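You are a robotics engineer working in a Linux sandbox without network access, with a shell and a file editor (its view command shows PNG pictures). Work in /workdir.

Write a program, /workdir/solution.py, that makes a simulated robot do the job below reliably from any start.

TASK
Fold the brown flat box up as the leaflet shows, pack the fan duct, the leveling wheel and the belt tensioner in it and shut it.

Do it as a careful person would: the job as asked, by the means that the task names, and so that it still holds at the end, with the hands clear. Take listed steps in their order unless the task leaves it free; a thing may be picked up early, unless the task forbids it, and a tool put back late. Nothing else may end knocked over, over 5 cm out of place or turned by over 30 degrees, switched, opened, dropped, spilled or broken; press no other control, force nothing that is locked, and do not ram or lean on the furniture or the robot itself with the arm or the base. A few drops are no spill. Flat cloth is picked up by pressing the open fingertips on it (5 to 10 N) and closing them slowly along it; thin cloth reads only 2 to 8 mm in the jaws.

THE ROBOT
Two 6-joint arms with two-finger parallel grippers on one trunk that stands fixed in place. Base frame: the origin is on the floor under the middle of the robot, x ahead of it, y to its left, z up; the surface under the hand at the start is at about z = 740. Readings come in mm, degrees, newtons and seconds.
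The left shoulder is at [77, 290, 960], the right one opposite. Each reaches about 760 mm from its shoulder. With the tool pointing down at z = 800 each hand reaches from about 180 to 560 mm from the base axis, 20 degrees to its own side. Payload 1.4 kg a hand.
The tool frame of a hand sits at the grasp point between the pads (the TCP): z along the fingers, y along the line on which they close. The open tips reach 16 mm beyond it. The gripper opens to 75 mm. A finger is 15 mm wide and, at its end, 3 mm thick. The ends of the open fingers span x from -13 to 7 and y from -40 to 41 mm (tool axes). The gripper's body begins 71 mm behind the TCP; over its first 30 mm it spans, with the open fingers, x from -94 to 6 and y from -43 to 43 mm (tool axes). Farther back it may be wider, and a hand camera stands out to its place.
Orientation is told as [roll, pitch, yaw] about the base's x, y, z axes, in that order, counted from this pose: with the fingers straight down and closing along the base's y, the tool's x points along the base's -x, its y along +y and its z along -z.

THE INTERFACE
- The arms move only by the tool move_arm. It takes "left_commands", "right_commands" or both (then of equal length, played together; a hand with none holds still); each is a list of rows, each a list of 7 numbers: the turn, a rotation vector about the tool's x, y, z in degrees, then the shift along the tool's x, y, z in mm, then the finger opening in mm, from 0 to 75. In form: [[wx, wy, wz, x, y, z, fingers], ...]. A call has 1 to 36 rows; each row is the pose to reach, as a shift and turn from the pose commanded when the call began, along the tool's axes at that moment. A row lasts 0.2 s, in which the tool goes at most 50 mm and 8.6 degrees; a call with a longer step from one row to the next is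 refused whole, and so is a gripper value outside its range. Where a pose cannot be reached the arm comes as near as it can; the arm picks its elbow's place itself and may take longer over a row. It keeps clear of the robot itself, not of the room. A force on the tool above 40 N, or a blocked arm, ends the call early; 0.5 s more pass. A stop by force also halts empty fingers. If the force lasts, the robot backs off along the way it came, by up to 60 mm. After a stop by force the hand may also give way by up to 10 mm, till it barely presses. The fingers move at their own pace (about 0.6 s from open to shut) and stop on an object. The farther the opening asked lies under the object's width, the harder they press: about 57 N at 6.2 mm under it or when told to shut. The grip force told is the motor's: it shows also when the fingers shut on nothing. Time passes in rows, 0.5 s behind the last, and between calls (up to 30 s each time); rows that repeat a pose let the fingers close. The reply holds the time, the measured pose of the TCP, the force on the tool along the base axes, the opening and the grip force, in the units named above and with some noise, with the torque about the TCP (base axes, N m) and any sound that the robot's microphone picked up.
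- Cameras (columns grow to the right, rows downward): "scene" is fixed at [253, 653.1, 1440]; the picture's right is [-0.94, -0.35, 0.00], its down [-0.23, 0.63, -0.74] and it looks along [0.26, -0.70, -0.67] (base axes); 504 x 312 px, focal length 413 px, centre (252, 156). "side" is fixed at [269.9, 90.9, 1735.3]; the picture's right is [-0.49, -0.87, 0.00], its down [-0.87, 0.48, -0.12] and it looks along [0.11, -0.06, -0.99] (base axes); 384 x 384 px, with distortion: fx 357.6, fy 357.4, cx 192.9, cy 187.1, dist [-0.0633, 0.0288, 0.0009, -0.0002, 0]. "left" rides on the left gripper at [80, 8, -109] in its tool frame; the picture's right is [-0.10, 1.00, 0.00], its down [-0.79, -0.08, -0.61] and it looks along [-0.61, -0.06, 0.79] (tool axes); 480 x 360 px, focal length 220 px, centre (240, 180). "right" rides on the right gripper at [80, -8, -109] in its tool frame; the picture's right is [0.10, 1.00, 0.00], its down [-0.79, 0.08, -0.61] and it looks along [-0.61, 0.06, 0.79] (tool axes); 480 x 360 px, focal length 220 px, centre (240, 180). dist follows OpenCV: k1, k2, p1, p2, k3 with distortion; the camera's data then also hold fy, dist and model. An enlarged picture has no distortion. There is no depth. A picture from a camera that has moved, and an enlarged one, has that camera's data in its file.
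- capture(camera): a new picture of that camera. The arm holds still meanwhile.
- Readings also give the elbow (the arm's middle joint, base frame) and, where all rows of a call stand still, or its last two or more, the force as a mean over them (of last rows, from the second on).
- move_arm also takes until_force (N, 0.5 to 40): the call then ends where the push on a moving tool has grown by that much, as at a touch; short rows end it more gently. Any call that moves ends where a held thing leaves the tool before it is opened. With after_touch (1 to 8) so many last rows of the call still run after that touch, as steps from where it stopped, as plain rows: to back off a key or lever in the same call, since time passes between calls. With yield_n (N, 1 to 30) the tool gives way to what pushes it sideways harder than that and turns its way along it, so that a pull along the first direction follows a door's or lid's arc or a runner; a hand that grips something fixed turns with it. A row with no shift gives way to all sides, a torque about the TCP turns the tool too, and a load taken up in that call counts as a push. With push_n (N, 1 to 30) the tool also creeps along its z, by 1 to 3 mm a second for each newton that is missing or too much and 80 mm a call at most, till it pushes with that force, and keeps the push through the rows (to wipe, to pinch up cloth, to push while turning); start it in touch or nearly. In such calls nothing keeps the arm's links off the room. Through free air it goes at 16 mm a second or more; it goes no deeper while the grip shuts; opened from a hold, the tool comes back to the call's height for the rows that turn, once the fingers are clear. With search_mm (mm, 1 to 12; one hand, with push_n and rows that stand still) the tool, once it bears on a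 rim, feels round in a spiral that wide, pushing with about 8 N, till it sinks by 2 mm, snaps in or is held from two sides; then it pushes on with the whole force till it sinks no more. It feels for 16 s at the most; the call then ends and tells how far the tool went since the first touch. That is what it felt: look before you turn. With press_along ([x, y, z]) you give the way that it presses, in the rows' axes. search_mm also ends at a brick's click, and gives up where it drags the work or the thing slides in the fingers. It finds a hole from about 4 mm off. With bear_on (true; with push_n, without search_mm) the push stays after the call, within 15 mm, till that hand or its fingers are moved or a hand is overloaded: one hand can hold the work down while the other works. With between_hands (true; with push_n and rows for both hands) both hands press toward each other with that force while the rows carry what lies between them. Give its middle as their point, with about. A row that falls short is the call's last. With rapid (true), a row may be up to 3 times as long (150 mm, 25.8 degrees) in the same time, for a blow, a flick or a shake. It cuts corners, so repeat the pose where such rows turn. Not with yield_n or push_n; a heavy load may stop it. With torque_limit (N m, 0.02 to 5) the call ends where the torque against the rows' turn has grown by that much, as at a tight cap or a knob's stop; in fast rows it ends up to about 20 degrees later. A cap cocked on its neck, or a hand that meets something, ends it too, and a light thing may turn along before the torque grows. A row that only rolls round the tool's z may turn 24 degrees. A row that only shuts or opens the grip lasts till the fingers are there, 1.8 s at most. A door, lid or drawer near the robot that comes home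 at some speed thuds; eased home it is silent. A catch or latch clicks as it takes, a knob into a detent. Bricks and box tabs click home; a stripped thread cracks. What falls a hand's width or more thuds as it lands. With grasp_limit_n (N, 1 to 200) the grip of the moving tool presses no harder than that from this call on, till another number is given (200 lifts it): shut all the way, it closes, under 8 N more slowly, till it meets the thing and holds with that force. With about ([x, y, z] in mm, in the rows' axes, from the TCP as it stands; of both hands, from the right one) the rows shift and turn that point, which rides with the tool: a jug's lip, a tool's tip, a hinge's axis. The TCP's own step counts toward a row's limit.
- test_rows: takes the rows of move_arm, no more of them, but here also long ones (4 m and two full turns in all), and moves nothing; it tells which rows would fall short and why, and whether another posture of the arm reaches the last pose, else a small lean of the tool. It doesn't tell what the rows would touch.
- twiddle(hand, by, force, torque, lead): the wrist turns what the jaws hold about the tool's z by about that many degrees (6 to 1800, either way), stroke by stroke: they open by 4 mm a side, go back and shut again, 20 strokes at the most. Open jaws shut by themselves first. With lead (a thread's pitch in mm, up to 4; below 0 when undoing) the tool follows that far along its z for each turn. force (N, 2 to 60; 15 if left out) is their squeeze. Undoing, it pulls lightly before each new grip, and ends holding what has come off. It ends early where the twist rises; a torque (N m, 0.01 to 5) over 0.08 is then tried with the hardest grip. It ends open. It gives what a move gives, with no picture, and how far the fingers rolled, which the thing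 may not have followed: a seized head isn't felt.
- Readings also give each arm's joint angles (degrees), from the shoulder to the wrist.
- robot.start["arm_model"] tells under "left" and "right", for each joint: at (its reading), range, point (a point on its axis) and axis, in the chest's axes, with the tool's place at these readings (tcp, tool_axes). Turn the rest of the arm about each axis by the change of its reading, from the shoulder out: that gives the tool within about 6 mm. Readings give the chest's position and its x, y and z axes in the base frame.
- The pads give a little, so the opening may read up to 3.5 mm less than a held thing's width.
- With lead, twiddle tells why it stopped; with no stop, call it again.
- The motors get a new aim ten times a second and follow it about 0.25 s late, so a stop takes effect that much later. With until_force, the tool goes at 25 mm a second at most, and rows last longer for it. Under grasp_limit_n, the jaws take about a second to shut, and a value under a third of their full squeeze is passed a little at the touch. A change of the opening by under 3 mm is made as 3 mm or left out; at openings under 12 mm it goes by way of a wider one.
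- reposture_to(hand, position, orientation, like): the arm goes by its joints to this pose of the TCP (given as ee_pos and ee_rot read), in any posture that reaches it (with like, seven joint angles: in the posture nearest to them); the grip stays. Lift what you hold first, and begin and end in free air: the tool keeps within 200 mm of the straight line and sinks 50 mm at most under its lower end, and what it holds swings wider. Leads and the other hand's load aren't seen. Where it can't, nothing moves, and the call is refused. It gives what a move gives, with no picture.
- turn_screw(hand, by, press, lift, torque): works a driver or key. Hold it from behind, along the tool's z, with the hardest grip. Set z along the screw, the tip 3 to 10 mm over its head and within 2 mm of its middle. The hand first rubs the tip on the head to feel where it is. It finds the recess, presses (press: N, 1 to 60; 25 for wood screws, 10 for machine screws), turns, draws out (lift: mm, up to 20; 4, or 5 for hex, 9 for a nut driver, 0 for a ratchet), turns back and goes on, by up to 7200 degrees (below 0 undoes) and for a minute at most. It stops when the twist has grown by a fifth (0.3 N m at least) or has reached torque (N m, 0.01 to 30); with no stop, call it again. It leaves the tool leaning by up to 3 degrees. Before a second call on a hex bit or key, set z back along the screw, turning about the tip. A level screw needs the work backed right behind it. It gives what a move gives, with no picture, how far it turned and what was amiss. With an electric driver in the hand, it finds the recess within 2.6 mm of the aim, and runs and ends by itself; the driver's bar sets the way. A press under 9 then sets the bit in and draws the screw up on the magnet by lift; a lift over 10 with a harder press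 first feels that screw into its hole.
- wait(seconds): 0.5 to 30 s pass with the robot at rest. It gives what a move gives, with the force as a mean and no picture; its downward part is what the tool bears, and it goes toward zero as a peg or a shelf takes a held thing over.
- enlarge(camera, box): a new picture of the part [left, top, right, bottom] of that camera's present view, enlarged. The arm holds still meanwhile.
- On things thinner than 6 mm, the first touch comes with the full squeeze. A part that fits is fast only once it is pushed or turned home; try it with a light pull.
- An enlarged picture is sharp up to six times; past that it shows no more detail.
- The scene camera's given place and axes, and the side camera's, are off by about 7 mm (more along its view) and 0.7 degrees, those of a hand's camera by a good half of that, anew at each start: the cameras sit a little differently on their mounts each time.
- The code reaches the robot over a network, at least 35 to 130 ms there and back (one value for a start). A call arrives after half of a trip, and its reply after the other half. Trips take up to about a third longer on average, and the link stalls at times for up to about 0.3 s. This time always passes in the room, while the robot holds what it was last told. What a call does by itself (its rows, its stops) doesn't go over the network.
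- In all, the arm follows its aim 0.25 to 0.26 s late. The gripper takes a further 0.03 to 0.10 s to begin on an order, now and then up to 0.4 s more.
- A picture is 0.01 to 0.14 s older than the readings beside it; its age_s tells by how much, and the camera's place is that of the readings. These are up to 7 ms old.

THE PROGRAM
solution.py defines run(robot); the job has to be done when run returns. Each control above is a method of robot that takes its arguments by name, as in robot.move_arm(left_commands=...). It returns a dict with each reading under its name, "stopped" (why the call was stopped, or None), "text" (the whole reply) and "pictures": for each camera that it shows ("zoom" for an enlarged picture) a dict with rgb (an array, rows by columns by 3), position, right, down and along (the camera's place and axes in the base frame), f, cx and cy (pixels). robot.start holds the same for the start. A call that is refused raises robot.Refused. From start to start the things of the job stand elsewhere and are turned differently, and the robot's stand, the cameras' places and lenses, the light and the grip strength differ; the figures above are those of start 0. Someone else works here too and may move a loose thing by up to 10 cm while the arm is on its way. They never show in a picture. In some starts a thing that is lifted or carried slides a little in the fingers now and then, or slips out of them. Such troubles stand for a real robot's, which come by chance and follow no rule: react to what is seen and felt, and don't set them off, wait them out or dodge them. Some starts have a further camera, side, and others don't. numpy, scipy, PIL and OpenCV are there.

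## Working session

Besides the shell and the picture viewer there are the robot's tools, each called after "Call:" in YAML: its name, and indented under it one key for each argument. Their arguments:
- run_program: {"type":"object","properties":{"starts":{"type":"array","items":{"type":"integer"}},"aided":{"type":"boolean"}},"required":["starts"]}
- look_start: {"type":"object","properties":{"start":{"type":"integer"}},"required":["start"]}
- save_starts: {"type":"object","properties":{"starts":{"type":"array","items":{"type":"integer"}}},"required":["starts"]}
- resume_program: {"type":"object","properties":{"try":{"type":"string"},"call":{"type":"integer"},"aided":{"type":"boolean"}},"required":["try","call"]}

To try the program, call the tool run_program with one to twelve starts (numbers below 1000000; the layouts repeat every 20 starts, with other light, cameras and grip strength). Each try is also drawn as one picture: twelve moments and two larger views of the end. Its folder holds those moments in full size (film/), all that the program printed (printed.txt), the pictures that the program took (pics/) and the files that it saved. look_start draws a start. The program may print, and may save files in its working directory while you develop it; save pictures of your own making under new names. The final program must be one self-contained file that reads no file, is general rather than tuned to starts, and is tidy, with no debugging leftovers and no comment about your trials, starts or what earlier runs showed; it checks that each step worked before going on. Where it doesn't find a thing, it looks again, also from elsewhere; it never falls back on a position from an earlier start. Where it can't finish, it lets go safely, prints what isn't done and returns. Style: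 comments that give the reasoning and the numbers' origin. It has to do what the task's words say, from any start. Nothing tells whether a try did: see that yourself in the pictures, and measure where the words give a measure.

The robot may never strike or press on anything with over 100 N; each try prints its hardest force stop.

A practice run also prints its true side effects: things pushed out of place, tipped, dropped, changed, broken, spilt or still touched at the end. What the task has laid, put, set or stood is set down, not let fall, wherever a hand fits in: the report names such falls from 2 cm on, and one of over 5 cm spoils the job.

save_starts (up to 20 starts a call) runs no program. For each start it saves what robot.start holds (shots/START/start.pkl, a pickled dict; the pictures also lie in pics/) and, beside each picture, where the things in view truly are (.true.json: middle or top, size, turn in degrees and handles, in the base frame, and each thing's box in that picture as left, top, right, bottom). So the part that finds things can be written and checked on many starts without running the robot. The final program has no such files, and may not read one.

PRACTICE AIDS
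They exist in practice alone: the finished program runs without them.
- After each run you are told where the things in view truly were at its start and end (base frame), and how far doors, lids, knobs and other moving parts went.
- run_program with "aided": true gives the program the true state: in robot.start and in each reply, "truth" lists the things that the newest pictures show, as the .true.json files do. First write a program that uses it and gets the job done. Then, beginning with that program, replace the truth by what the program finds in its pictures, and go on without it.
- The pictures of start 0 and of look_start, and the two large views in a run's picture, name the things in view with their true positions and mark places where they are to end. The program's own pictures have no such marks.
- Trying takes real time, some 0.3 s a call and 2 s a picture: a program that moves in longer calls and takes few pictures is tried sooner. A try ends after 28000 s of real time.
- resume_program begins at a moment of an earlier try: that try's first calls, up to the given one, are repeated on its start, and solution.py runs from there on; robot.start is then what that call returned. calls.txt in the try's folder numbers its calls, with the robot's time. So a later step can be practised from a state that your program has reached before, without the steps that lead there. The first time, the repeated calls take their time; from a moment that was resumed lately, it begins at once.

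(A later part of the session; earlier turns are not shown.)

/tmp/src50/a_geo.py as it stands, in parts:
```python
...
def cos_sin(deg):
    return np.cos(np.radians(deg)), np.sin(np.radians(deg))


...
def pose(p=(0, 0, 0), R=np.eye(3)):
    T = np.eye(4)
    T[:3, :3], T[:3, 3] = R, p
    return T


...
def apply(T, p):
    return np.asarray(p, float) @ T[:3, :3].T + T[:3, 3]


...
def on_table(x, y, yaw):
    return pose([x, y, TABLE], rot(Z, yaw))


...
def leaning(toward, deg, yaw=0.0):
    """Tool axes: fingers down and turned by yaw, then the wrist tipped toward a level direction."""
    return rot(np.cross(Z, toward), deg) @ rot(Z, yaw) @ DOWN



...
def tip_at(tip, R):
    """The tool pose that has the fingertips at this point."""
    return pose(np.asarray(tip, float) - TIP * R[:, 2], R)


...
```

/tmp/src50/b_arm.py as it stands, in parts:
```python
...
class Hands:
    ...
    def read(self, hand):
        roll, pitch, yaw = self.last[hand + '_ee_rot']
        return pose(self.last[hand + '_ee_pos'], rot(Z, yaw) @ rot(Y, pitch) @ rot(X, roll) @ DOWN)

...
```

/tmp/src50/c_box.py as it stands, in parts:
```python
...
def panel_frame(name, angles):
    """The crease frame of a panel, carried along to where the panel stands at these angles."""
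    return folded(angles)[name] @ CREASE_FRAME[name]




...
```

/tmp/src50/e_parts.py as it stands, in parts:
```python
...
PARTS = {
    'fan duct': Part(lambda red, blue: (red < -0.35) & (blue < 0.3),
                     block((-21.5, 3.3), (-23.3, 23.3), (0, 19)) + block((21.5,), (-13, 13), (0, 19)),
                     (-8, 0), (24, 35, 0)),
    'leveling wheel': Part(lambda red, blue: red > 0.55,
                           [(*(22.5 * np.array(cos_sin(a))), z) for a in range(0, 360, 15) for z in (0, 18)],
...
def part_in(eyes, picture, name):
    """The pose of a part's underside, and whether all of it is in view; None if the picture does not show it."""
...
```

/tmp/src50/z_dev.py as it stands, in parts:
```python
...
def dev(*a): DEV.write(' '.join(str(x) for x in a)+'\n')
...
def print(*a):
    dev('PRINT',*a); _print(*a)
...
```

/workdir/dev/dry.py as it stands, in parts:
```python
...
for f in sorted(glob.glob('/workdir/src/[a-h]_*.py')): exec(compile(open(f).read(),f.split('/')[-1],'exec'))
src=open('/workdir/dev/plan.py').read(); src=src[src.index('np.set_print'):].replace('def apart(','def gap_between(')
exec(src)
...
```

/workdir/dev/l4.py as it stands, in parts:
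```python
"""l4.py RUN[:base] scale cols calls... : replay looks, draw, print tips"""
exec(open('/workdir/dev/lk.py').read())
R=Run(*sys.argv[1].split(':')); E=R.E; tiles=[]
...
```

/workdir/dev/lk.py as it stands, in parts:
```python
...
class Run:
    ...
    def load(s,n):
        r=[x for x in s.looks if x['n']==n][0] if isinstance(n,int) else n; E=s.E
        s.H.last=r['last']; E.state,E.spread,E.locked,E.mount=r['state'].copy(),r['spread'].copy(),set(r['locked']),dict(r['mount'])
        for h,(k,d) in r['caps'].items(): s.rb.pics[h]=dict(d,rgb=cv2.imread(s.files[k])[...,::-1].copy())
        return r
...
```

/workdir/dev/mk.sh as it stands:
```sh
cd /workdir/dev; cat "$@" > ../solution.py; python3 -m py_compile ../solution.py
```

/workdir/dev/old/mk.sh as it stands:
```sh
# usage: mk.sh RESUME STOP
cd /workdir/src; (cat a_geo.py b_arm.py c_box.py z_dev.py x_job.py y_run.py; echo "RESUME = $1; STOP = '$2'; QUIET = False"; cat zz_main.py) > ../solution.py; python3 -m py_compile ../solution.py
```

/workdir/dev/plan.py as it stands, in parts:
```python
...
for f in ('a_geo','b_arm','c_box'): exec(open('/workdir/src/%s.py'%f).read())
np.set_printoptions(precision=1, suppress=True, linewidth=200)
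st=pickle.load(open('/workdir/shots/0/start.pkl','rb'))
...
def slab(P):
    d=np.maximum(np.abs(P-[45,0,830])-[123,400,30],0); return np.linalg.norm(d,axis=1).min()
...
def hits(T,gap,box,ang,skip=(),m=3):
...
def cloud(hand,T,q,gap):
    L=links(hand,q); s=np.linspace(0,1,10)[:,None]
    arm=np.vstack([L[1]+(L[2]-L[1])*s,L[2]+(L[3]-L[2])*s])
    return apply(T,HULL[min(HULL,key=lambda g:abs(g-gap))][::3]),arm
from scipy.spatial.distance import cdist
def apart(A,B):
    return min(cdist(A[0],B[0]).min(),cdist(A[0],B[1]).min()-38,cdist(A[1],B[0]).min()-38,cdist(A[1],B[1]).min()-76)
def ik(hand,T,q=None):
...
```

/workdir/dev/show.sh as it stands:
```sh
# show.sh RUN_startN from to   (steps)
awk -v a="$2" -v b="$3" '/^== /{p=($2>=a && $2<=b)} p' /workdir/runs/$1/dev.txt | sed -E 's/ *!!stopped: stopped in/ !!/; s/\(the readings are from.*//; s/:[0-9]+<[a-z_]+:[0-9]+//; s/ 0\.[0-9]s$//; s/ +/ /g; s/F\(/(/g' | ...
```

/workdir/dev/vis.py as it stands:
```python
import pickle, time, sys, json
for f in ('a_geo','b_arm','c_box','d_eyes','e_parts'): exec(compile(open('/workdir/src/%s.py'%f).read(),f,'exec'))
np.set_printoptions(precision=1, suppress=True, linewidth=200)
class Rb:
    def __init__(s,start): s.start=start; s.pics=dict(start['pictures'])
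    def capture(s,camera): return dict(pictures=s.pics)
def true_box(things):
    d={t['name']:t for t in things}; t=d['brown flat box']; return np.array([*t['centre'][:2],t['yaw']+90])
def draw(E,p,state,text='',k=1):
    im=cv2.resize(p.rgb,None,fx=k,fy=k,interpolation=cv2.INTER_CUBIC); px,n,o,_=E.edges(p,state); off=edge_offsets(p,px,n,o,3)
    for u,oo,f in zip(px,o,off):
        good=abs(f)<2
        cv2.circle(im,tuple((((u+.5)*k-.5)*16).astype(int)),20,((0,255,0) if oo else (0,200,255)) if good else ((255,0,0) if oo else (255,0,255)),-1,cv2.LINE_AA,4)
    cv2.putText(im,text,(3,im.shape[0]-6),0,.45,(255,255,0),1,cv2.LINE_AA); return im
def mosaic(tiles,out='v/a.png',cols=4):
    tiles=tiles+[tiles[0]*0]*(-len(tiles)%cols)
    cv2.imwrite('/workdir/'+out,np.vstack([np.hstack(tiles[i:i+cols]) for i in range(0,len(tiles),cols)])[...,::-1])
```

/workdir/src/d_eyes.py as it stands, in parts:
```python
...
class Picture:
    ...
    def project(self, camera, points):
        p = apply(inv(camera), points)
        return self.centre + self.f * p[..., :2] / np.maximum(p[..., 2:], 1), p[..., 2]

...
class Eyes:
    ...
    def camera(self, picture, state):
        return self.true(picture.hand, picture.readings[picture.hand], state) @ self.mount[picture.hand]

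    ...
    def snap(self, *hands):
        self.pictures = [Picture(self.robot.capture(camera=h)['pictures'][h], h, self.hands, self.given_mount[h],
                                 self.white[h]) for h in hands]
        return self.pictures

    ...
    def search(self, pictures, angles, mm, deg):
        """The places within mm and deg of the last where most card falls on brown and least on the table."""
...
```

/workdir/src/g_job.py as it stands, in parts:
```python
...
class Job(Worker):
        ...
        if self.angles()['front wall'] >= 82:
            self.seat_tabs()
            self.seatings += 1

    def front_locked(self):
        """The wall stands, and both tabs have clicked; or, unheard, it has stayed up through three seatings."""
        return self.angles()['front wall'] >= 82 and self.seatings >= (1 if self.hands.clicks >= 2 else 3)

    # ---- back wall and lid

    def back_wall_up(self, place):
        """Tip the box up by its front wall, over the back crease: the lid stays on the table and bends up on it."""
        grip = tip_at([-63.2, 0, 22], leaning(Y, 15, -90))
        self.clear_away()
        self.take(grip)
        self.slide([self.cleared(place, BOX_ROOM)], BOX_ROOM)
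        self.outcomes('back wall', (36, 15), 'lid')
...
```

View /workdir/v/a.png

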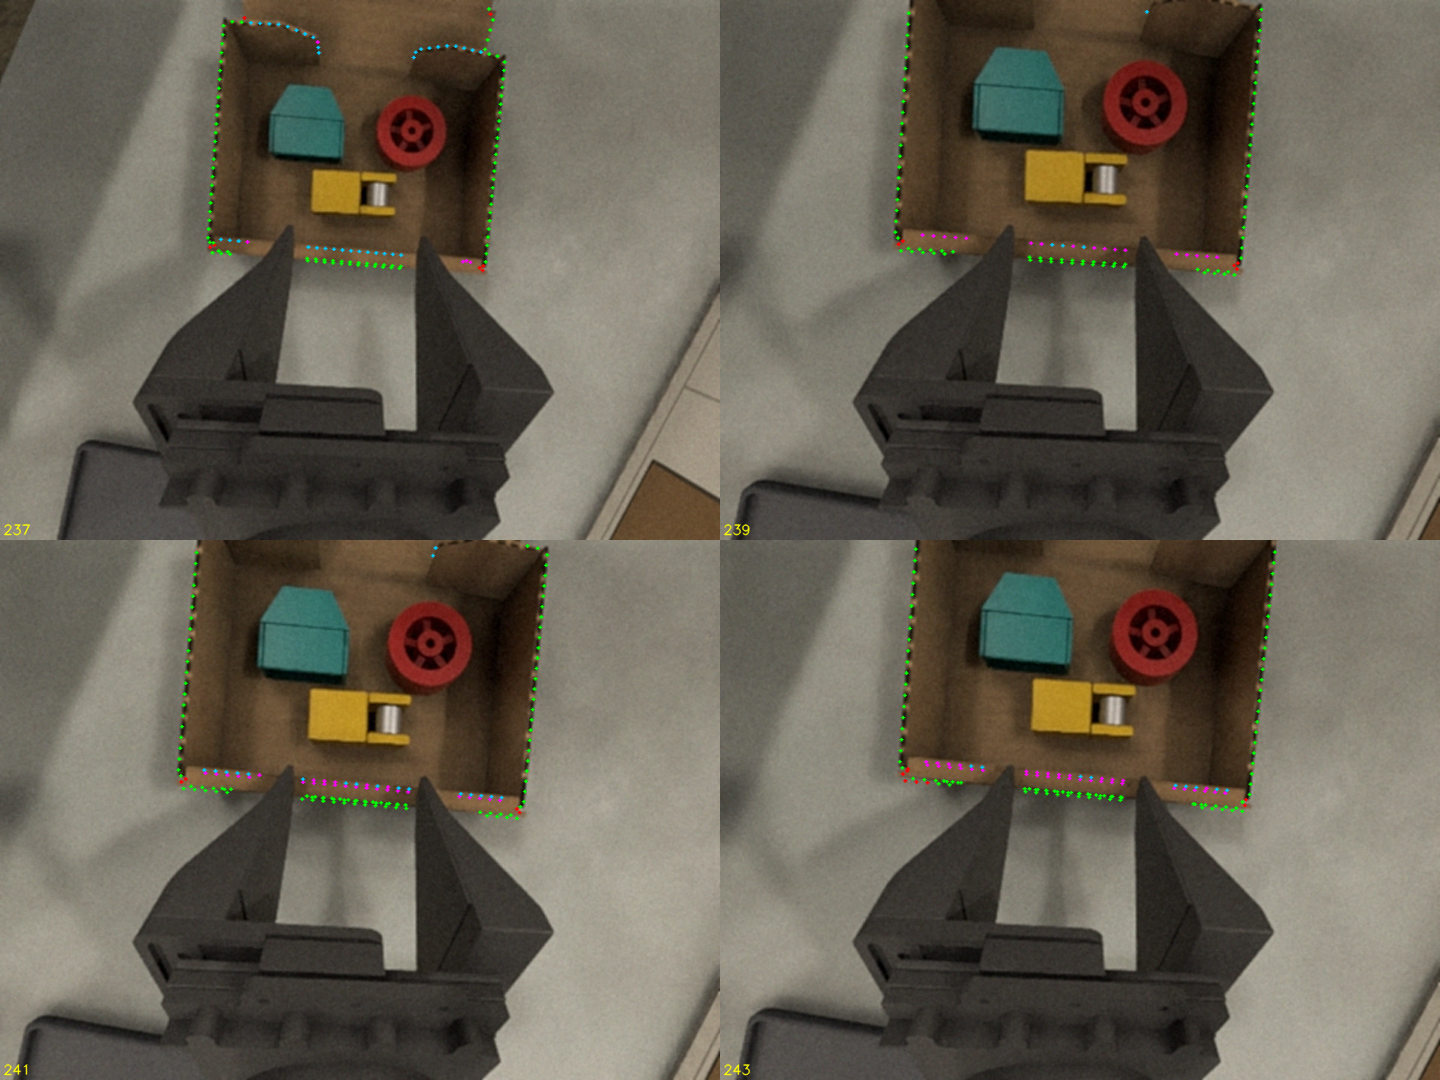

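```bash
cd /workdir && cat > dev/p2.py <<'EOF'
import pickle, sys, glob
for f in sorted(glob.glob('/workdir/src/[a-c]_*.py')): exec(open(f).read())
src=open('/workdir/dev/plan.py').read(); exec(src[src.index('np.set_print'):].replace('def apart(','def gap_between('))
res=[]
for box in (on_table(370,135,108),):
    RC={}
    for lam in (36,18,0,10):
        R=leaning(-X,lam,180); T=box@tip_at(np.array([-63.5,0,46])+5*R[:,0],R); q=ik('right',T)[0]; RC[lam]=cloud('right',T,q,55)
    for r in (100,):
      for y in (30,50,-50):
        for d in (0,30,55) if y>0 else (0,-30,-55):
          for lean in (35,45,57):
            for yaw in (-130,-110,-90,-70,-45):
                R=leaning([*cos_sin(d),0],lean,yaw); cl=[];ok=True;mm=99;sl=99
                for lid,lams in ((62,(36,18,0)),(78,(0,10)),(92,()),(30,(36,))):
                    ang={'back wall':90,'lid':lid}; T=box@tip_at(apply(panel_frame('lid',ang),[r,0,-2])+y*Y,R); q,e,m,_=ik('left',T)
                    if e>1: ok=False;break
                    mm=min(mm,m); c=cloud('left',T,q,0); cl+=[gap_between(c,RC[l]) for l in lams]; sl=min(sl,slab(c[0]))
                    if hits(T@pose([0,0,-6]),0,box,ang,m=0): ok=False;break
                if ok: res.append((min(cl),r,y,d,lean,yaw,mm,sl))
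res.sort(reverse=True)
for x in res[:22]: print(np.array(x))
EOF
timeout 550 python3 dev/p2.py; sh dev/show.sh 051_start2 14 16 190 | head -75
```

```text
[  34.2  100.   -50.   -30.    57.  -130.    12.4   99. ]
[  27.2  100.   -50.   -30.    57.  -110.    12.6   99. ]
[  26.5  100.   -50.   -30.    45.  -130.    19.1   99. ]
[ 16.7 100.  -50.  -55.   35.  -45.    4.4  99. ]
[ 13.8 100.  -50.    0.   57.  -90.   31.4  99. ]
[  12.6  100.   -50.   -30.    35.  -130.    21.8   99. ]
[  10.7  100.   -50.   -30.    45.  -110.    19.2   99. ]
[   8.8  100.   -50.     0.    57.  -110.    31.9   99. ]
[   8.7  100.   -50.     0.    45.  -110.    44.1   99. ]
[  7.4 100.   30.   30.   57.  -45.    5.9  31.1]
[   6.5  100.   -50.     0.    57.  -130.    32.5   99. ]
[  5.  100.  -50.  -55.   35.  -90.    0.1  99. ]
[  5.  100.  -50.  -55.   35.  -70.    1.9  99. ]
[   4.3  100.   -50.     0.    45.  -130.    44.7   99. ]
[   4.   100.   -50.     0.    35.  -130.    49.5   99. ]
[  3.8 100.  -50.  -30.   45.  -90.   19.9  99. ]
[  3.5 100.  -50.    0.   45.  -90.   43.6  99. ]
[   3.4  100.   -50.     0.    35.  -110.    49.5   99. ]
[  3.4 100.  -50.  -30.   35.  -45.   25.8  99. ]
[  2.9 100.   50.   55.   35.  -45.   19.7  32.6]
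[  2.8 100.  -50.    0.   35.  -90.   50.1  99. ]
[  2.6 100.   30.   30.   35.  -45.   23.9  69.1]
== 14 pack the fan duct (call 203)
204 385 travel L(297 -5 220) g75 (-1 1 -3) 
205 389 travel R(-211 -17 74) g75 (2 -6 -0) 
206 PART r fan duct (462 -72 740 29) true(458 -70 753 29) inbox(-229 -17 -0) whole 1
207 393 travel R(-230 -13 79) g75 (2 -6 0) 
208 PART r fan duct (466 -65 726 33) true(458 -70 753 29) inbox(-224 -22 -14) whole 1
209 394 travel R(-227 -16 63) g75 (-1 3 1) 
210 PART r fan duct (464 -63 728 28) true(458 -70 753 29) inbox(-221 -22 -12) whole 1
211 396 pack:1349 R(-223 -15 11) g75 (-1 1 0) 
212 399 pack:1350 R(-223 -14 9) g48 (-1 0 1) 
213 400 pack:1351 R(-223 -11 32) g48 (-0 0 -1) | duct(455 -70 777 29 0)
214 404 pack:1356 R(18 36 66) g48 (-6 8 0) | duct(336 146 808 104 1)
215 LOOK r [sc 61 n 58 sh 0.98 su 1] at(375 141 108) err(4 -2 0)
216 407 pack:1358 R(18 34 15) g48 (1 -0 3) | duct(334 142 753 104 1)
217 409 pack:1364 R(14 36 82) g75 (5 -7 -1) 
218 LOOK r [sc 53 n 61 sh 0.78 su 0] at(374 140 108) err(4 -2 0)
218 PART r fan duct (332 150 738 105) true(335 142 752 104) inbox(22 37 -2) whole 1
== 15 pack the leveling wheel (call 218)
219 413 travel R(-211 -104 93) g75 (-0 3 1) 
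220 PART r leveling wheel (588 -8 759 -62) true(532 -38 753 23) inbox(-208 -156 19) whole 1
221 415 travel R(-204 -158 98) g75 (0 -1 -1) 
222 PART r leveling wheel None
222 PART r leveling wheel None
223 419 travel R(-274 136 186) g75 (0 2 -2) 
224 PART r leveling wheel None
225 421 travel R(-187 33 193) g75 (-2 7 -2) 
226 PART r leveling wheel (536 -35 742 -53) true(532 -38 753 23) inbox(-217 -99 2) whole 1
227 424 travel R(-215 -94 71) g75 (1 -3 -1) 
228 PART r leveling wheel (559 -22 704 -166) true(532 -38 753 23) inbox(-212 -124 -36) whole 1
229 427 travel R(-210 -129 46) g75 (-1 12 -0) 
230 PART r leveling wheel (543 -32 724 -19) true(532 -38 753 23) inbox(-217 -106 -16) whole 1
231 428 travel R(-217 -106 54) g75 (1 -9 -2) 
232 PART r leveling wheel None
232 PART r leveling wheel None
233 430 travel R(-275 138 186) g75 (0 -2 0) 
234 PART r leveling wheel (526 -39 743 49) true(532 -38 753 23) inbox(-218 -87 3) whole 0
PRINT pack the leveling wheel: the leveling wheel does not show clearly
235 432 let_go:863 L(296 -7 276) g75 (2 3 -3) 
236 433 let_go:863 R(-274 139 239) g75 (-0 -1 -1) 
237 435 travel R(-274 137 191) g75 (-0 -1 1) 
238 439 travel L(17 37 229) g75 (0 1 -1) 
240 LOOK lr [sc 388 n 379 sh 0.95 su 6] at(375 140 109) err(4 -2 1)
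241 442 travel L(298 -7 220) g75 (-1 -5 1) 
242 445 travel R(-218 -87 79) g75 (-1 8 1) 
243 PART r leveling wheel (558 -21 708 -166) true(532 -38 753 23) inbox(-211 -123 -32) whole 1
244 448 travel R(-210 -127 49) g75 (0 5 2) 
245 PART r leveling wheel (542 -33 724 70) true(532 -38 753 23) inbox(-218 -103 -16) whole 1
246 449 travel R(-216 -99 46) g75 (1 -5 -2) 
247 PART r leveling wheel (544 -32 738 0) true(532 -38 753 23) inbox(-218 -106 -2) whole 1
248 451 pack:1349 R(-215 -106 11) g75 (-0 1 0) 
249 454 pack:1350 R(-215 -107 10) g45 (-0 -1 -0) 
250 455 pack:1351 R(-217 -102 27) g45 (-0 4 -2) | wheel(527 -40 771 23 2)
251 458 pack:1356 R(23 -33 65) g45 (-4 6 1) | wheel(396 161 813 72 0)
252 LOOK r [sc 58 n 77 sh 0.75 su 2] [sc 59 n 77 sh 0.75 su 2] at(374 141 108) err(4 -2 0)
253 461 pack:1358 R(25 -34 17) g45 (-2 1 1) | box(381 145 109 0) duct(329 147 752 106 0) wheel(394 158 752 71 0)
254 464 pack:1364 R(19 -28 82) g75 (-1 1 -1) | box(382 146 109 0)
255 LOOK r FAILED [sc 30 n 73 sh 0.59 su 17] [sc 31 n 73 sh 0.59 su 16] at(374 141 108) err(-3 9 -1)
PRINT pack the leveling wheel: the box is not where it was
256 466 let_go:863 L(297 -8 273) g75 (-0 4 -4) 
257 467 let_go:863 R(3 -24 144) g75 (-4 6 -3) 
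258 471 travel R(-274 139 188) g75 (1 -2 -0) 
259 474 travel L(18 39 228) g75 (3 2 -2) 
261 LOOK lr [sc 395 n 379 sh 0.97 su 4] at(382 149 110) err(3 -2 1)
262 477 travel L(292 -4 222) g75 (0 -2 1) 
263 480 travel R(-227 -89 73) g75 (-0 -8 0) 
264 PART r leveling wheel None
264 PART r leveling wheel None
265 483 travel R(-274 154 196) g75 (1 -2 1) 
266 PART r leveling wheel (398 165 744 51) true(395 159 752 71) inbox(9 -20 4) whole 1
267 486 travel R(10 -21 81) g75 (-1 2 1) 
268 PART r leveling wheel (398 163 755 21) true(395 159 752 71) inbox(8 -19 15) whole 1
269 489 pack:1349 R(9 -21 25) g75 (1 0 1) 
270 491 pack:1350 R(9 -19 21) g44 (-1 1 -1) 
271 492 pack:1351 R(7 -17 42) g44 (1 -2 -2) | wheel(393 157 772 71 1)
272 496 pack:1356 R(21 -36 69) g44 (4 -7 -2) | box(428 179 116 0) duct(370 171 752 115 0) wheel(404 172 797 96 0)
```

```bash
cd /workdir && cat >> dev/lk.py <<'EOF'
import re
def part_cases(name):
    R=Run(name); log={x['n']:x for x in R.L['log']}; mount=R.looks[-1]['mount']; caps=sorted(R.files)
    for line in open(R.dir+'/dev.txt'):
        m=re.match(r' *(\d+) +PART (\w) (\w+ \w+) (.*)',line)
        if not m: continue
        n=int(m[1]); h='left' if m[2]=='l' else 'right'; k=max(c for c in caps if c<=n and log[c]['kw']['camera']==h)
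        d=json.load(open(R.files[k][:-3]+'json')); d['rgb']=cv2.imread(R.files[k])[...,::-1].copy()
        lk=[x for x in R.looks if x['n']==n]; R.H.last=log[k]['last']; R.E.state=(lk[0]['after'] if lk else log[n]['state']).copy(); R.E.mount=mount; R.rb.pics[h]=d
        t=re.search(r'true\((.*?)\)',m[4])
        yield R,n,m[3],R.E.snap(h)[0],(np.array(t[1].split(),float) if t else None)
EOF
cat > dev/pt.py <<'EOF'
exec(open('/workdir/dev/lk.py').read())
tiles=[]; want=list(map(int,sys.argv[2:]))
for R,n,name,p,t in part_cases(sys.argv[1]):
    if n in want:
        want.remove(n); r=part_in(R.E,p,name); im=p.rgb.copy(); cam=R.E.camera(p,R.E.state)
        mask=part_mask(p,name) if 'part_mask' in globals() else PARTS[name].colour(p.level[...,0]-p.light,p.level[...,2]-p.light)&(p.light>-2.2)
        cv2.drawContours(im,cv2.findContours(np.uint8(mask),cv2.RETR_LIST,cv2.CHAIN_APPROX_NONE)[0],-1,(255,255,255),1)
        if r: cv2.polylines(im,[cv2.convexHull(np.int32(p.project(cam,apply(r[0],PARTS[name].shape))[0]))],True,(0,255,0),1)
        cv2.putText(im,'%d %s'%(n,name),(3,350),0,.5,(255,255,0),1); tiles.append(im)
mosaic(tiles,cols=4 if len(tiles)>4 else 2)
EOF
python3 dev/pt.py 051_start2 206 208 220 222 228 232 247 255 264 266 268 226; sh dev/show.sh 051_start2 16 16 190 | head -40
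```

```text
== 16 pack the belt tensioner (call 276)
277 508 travel R(-271 250 185) g75 (0 -2 -1) 
279 512 travel L(-19 -83 77) g39 (-1 -2 -0) 
280 LOOK l [sc 136 n 129 sh 0.98 su 3] at(429 188 117) err(7 -5 1)
281 514 take L(-21 -82 22) g2 (0 -1 1) | box(429 180 117 0) duct(372 172 753 117 0) wheel(450 220 752 100 0)
282 516 slide L(-54 -6 23) g2 (-2 -1 2) | box(374 131 108 0) duct(316 132 752 108 0) wheel(401 168 752 91 0)
283 518 release L(-20 -81 82) g30 (-4 -5 -0) 
284 LOOK l [sc 145 n 133 sh 1.00 su 0] at(375 136 108) err(5 -3 0)
285 522 travel L(303 -9 220) g75 (1 -5 2) 
286 526 travel R(-208 -186 38) g75 (1 -7 -3) !! row 14 (right hand): the arm was blocked; the commanded pose is now the measured one 
PRINT pack the belt tensioner: stopped in row 14 (right hand): the arm was blocked; the commanded pose is now the measured one
287 527 let_go:863 L(302 -8 274) g75 (0 4 -3) 
288 528 let_go:863 R(-201 -176 132) g75 (1 -7 0) 
289 532 travel R(-275 140 193) g75 (1 5 -4) 
290 535 travel L(18 38 227) g75 (2 2 -1) 
292 LOOK lr [sc 394 n 387 sh 0.96 su 5] at(375 136 108) err(4 -2 0)
293 538 travel L(302 -8 220) g75 (-0 -5 1) 
294 542 travel R(-204 -205 102) g75 (1 -8 0) 
295 PART r belt tensioner None
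295 PART r belt tensioner None
296 546 travel R(-270 135 197) g75 (0 0 -0) 
297 PART r belt tensioner None
298 548 travel R(-184 33 211) g75 (-4 10 -4) 
299 PART r belt tensioner (619 1 738 13) true(605 -7 753 15) inbox(-205 -188 -2) whole 1
300 551 travel R(-199 -202 111) g75 (3 -9 -0) 
301 PART r belt tensioner None
301 PART r belt tensioner None
302 554 travel R(-272 135 200) g75 (1 5 -2) 
303 PART r belt tensioner None
304 556 travel R(-184 34 211) g75 (-3 6 -3) 
305 PART r belt tensioner (620 1 734 175) true(605 -7 753 15) inbox(-205 -190 -6) whole 1
306 560 travel R(-200 -197 92) g75 (1 0 0) 
307 PART r belt tensioner None
307 PART r belt tensioner None
308 563 travel R(-267 134 199) g75 (1 -5 -0) 
309 PART r belt tensioner None
310 565 travel R(-183 34 210) g75 (-2 8 -4) 
311 PART r belt tensioner (618 -0 739 -164) true(605 -7 753 15) inbox(-206 -187 -1) whole 1
312 568 travel R(-203 -196 95) g75 (1 -6 1) 
313 PART r belt tensioner None
```

View /workdir/v/a.png

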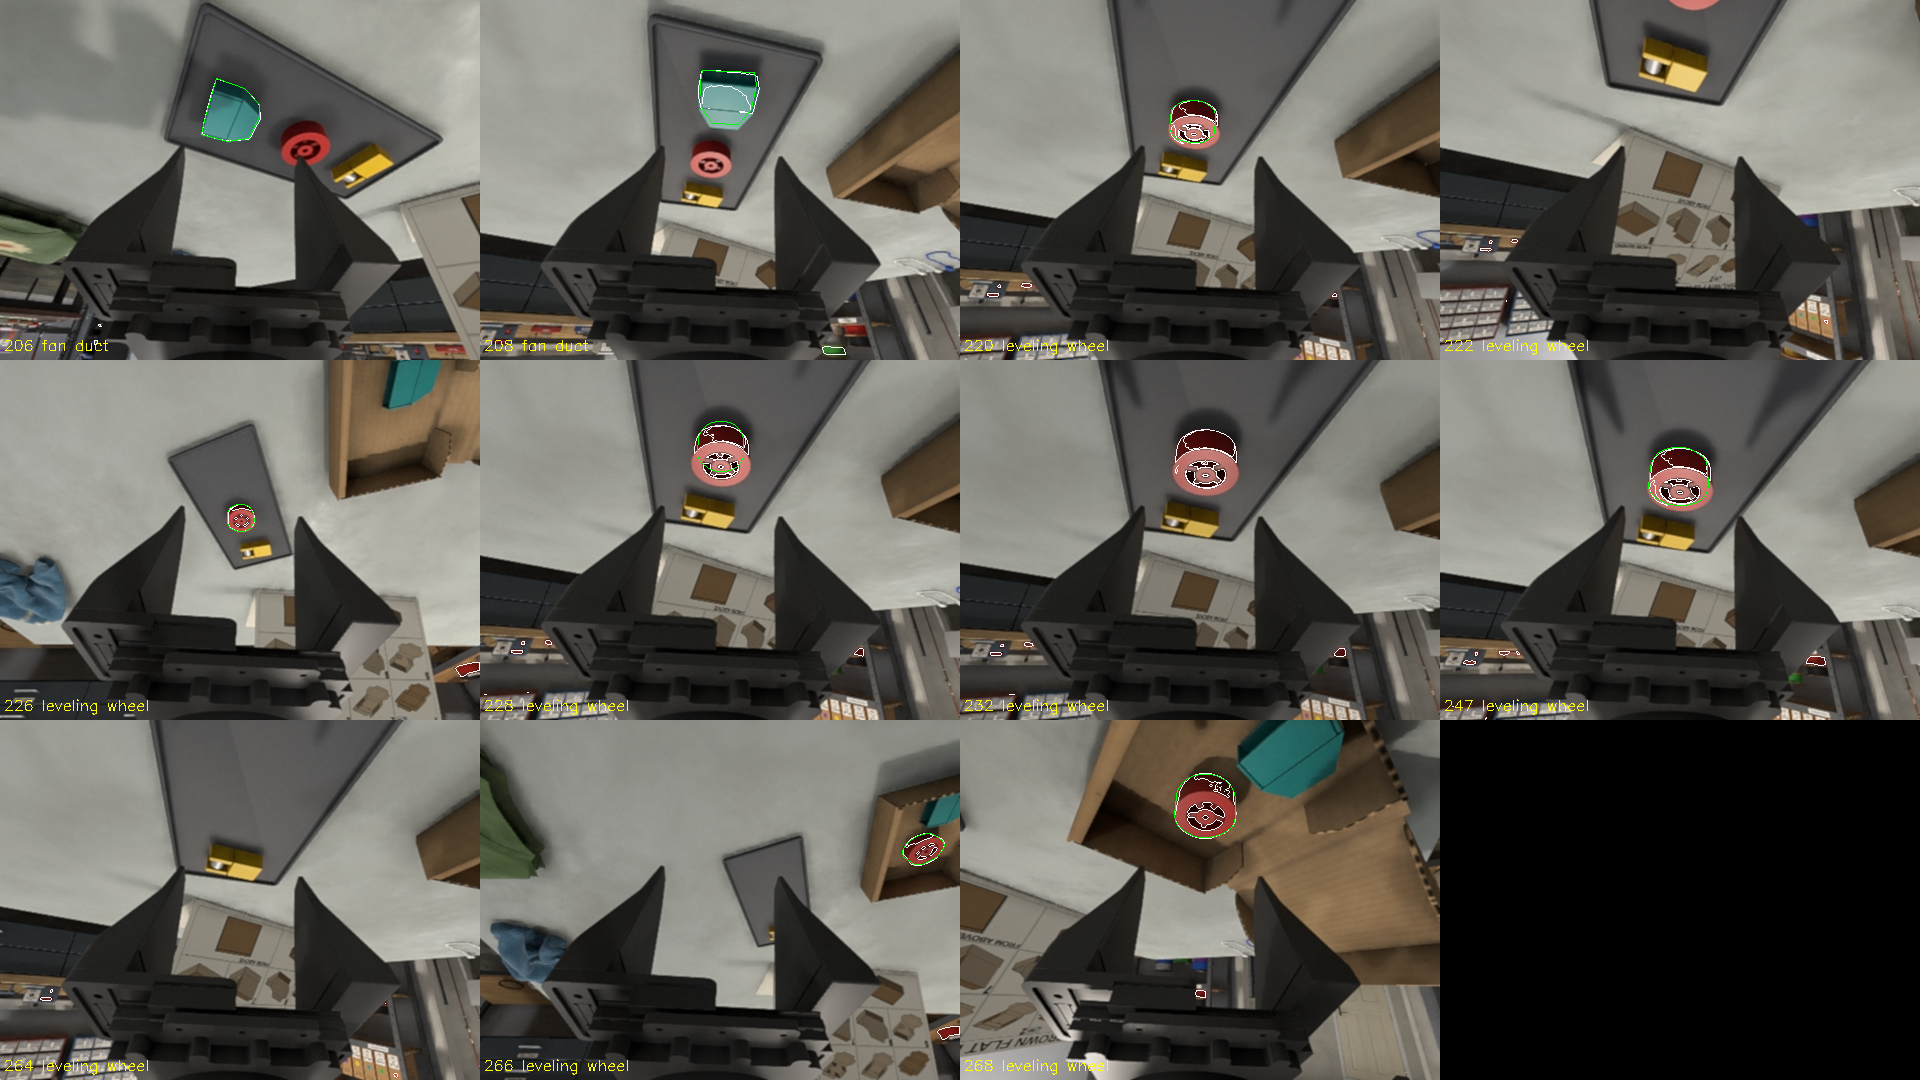

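```bash
cd /workdir && cat > dev/hue.py <<'EOF'
exec(open('/workdir/dev/lk.py').read())
def hs(p):
    c=cv2.GaussianBlur(np.exp(p.level),(0,0),.7); h=cv2.cvtColor(c,cv2.COLOR_RGB2HSV); return (h[...,0]+60)%360-60,h[...,1]
P=lambda v,q=(3,25,50,75,97):' '.join('%.0f'%x for x in np.percentile(v,q))
for run in sys.argv[1:]:
    seen=set()
    for R,n,name,p,t in part_cases(run):
        if n in seen or len(seen)>11: continue
        seen.add(n); H,S=hs(p); cam=R.E.camera(p,R.E.state); o='%s %d:'%(run,n)
        for nm,(a,b) in (('wheel',(-25,14)),('card',(14,38)),('tens',(38,70)),('duct',(150,205))):
            m=cv2.erode(np.uint8((H>a)&(H<b)&(S>.14)&(p.light>-1.6)),np.ones((3,3)))>0; m[215:]=0
            if m.sum()>80: o+=' | %s H %s S %s'%(nm,P(H[m],(3,50,97)),P(S[m]*100,(3,50)))
        print(o)
EOF
python3 dev/hue.py 051_start2 051_start0 051_start13 051_start12
```

```text
051_start2 8: | wheel H -2 0 2 S 27 38 | card H 29 31 32 S 31 36 | duct H 182 184 187 S 22 29
051_start2 11: | wheel H -2 0 1 S 28 39 | card H 29 31 32 S 31 37 | duct H 182 184 186 S 22 28
051_start2 13: | wheel H -2 0 1 S 28 39 | card H 29 31 32 S 31 37 | duct H 182 183 187 S 22 28
051_start2 15: | wheel H -2 0 1 S 34 53 | card H 29 31 32 S 32 37 | tens H 41 43 44 S 43 63 | duct H 182 183 186 S 34 53
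051_start2 206: | wheel H -3 1 1 S 38 66 | card H 29 30 31 S 30 42 | tens H 41 43 45 S 57 76 | duct H 182 183 187 S 34 48
051_start2 208: | wheel H -1 1 2 S 30 39 | card H 28 30 32 S 35 40 | tens H 41 42 43 S 44 63 | duct H 182 183 186 S 20 29
051_start2 210: | wheel H -1 1 2 S 30 40 | card H 28 30 32 S 36 40 | tens H 41 42 44 S 46 65 | duct H 182 183 186 S 19 28
051_start2 218: | card H 28 30 36 S 18 39 | tens H 39 46 67 S 16 21 | duct H 179 181 182 S 50 68
051_start2 220: | wheel H -1 1 2 S 30 39 | card H 29 31 32 S 35 40 | tens H 41 42 43 S 47 68
051_start2 222: | wheel H -2 1 1 S 28 40 | card H 29 30 32 S 21 43 | tens H 41 42 43 S 44 66
051_start2 224: | card H 29 31 37 S 15 39 | tens H 39 43 64 S 15 17 | duct H 178 181 182 S 42 49
051_start2 226: | wheel H -2 1 1 S 34 53 | card H 29 30 31 S 36 39 | tens H 41 43 44 S 46 63 | duct H 178 181 182 S 48 60
051_start0 6: | wheel H -4 -0 1 S 36 56 | card H 28 30 32 S 31 37 | tens H 41 43 44 S 49 66 | duct H 181 183 187 S 35 58
051_start0 207: | wheel H -4 -0 1 S 35 54 | card H 27 30 32 S 36 40 | tens H 41 43 44 S 52 73 | duct H 181 183 187 S 31 45
051_start0 215: | card H 27 30 33 S 31 39 | tens H 40 54 67 S 17 22 | duct H 178 182 184 S 43 60
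051_start0 217: | wheel H -4 -0 1 S 34 47 | card H 27 30 32 S 35 41 | tens H 41 43 44 S 54 75
051_start0 225: | wheel H 0 1 7 S 41 70 | card H 25 29 33 S 34 38 | duct H 178 182 185 S 44 54
051_start0 227: | tens H 42 44 45 S 56 73
051_start0 235: | wheel H 1 2 5 S 69 75 | card H 25 29 33 S 22 40 | tens H 41 44 66 S 19 72 | duct H 180 182 184 S 40 55
051_start13 8: | wheel H -3 -1 0 S 36 52 | card H 29 31 32 S 32 37 | tens H 41 44 47 S 49 71 | duct H 182 183 186 S 33 48
051_start12 6: | wheel H -3 0 1 S 36 58 | card H 30 32 33 S 23 36 | tens H 42 45 46 S 47 71 | duct H 182 183 187 S 32 53
```

```bash
cd /workdir; ls; wc -l src/*; cat src/mk.sh; ls dev; ls runs | tail -20
```

```text
__pycache__
dev
mos.py
pics
runs
shots
solution.py
src
start0
tr.py
v
  106 src/a_geo.py
  163 src/b_arm.py
   89 src/c_box.py
  352 src/d_eyes.py
   72 src/e_parts.py
  258 src/f_worker.py
  420 src/g_job.py
   15 src/h_run.py
    5 src/mk.sh
  126 src/z_dev.py
 1606 total
# usage: mk.sh final | mk.sh RESUME STOP   (RESUME: None or "('try', step)")
cd /workdir/src
if [ "$1" = final ]; then cat [a-h]_*.py > ../solution.py
else (cat [a-g]_*.py z_dev.py; echo "RESUME = $1; STOP = $2") > ../solution.py; fi
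python3 -m py_compile ../solution.py
bot0.py
c1.py
c2.py
cal1.py
d1.py
d2.py
dry.py
e1.py
e2.py
e3.py
e4.py
ex0.py
fake.py
g1.py
g2.py
hue.py
l2.py
l3.py
l4.py
lag.py
lay.py
lib0.py
lk.py
mk.sh
old
p0.py
p1.py
p2.py
plan.py
pt.py
q.py
q2.py
q3.py
s1.py
s2.py
s3.py
s4.py
s5.py
s6.py
s7.py
s8.py
show.sh
sub.py
top.py
v1.py
v2.py
v3.py
v4.py
v5.py
v6.py
v7.py
v8.py
v9.py
vis.py
x_job_48.py
x_job_old43.py
042_start0
043_start0
044_start0
045_start0
046_start0
047_start0
048_start0
049_start0
049_start1
049_start15
049_start3
049_start5
049_start6
050_start0
050_start13
050_start2
051_start0
051_start12
051_start13
051_start2
```

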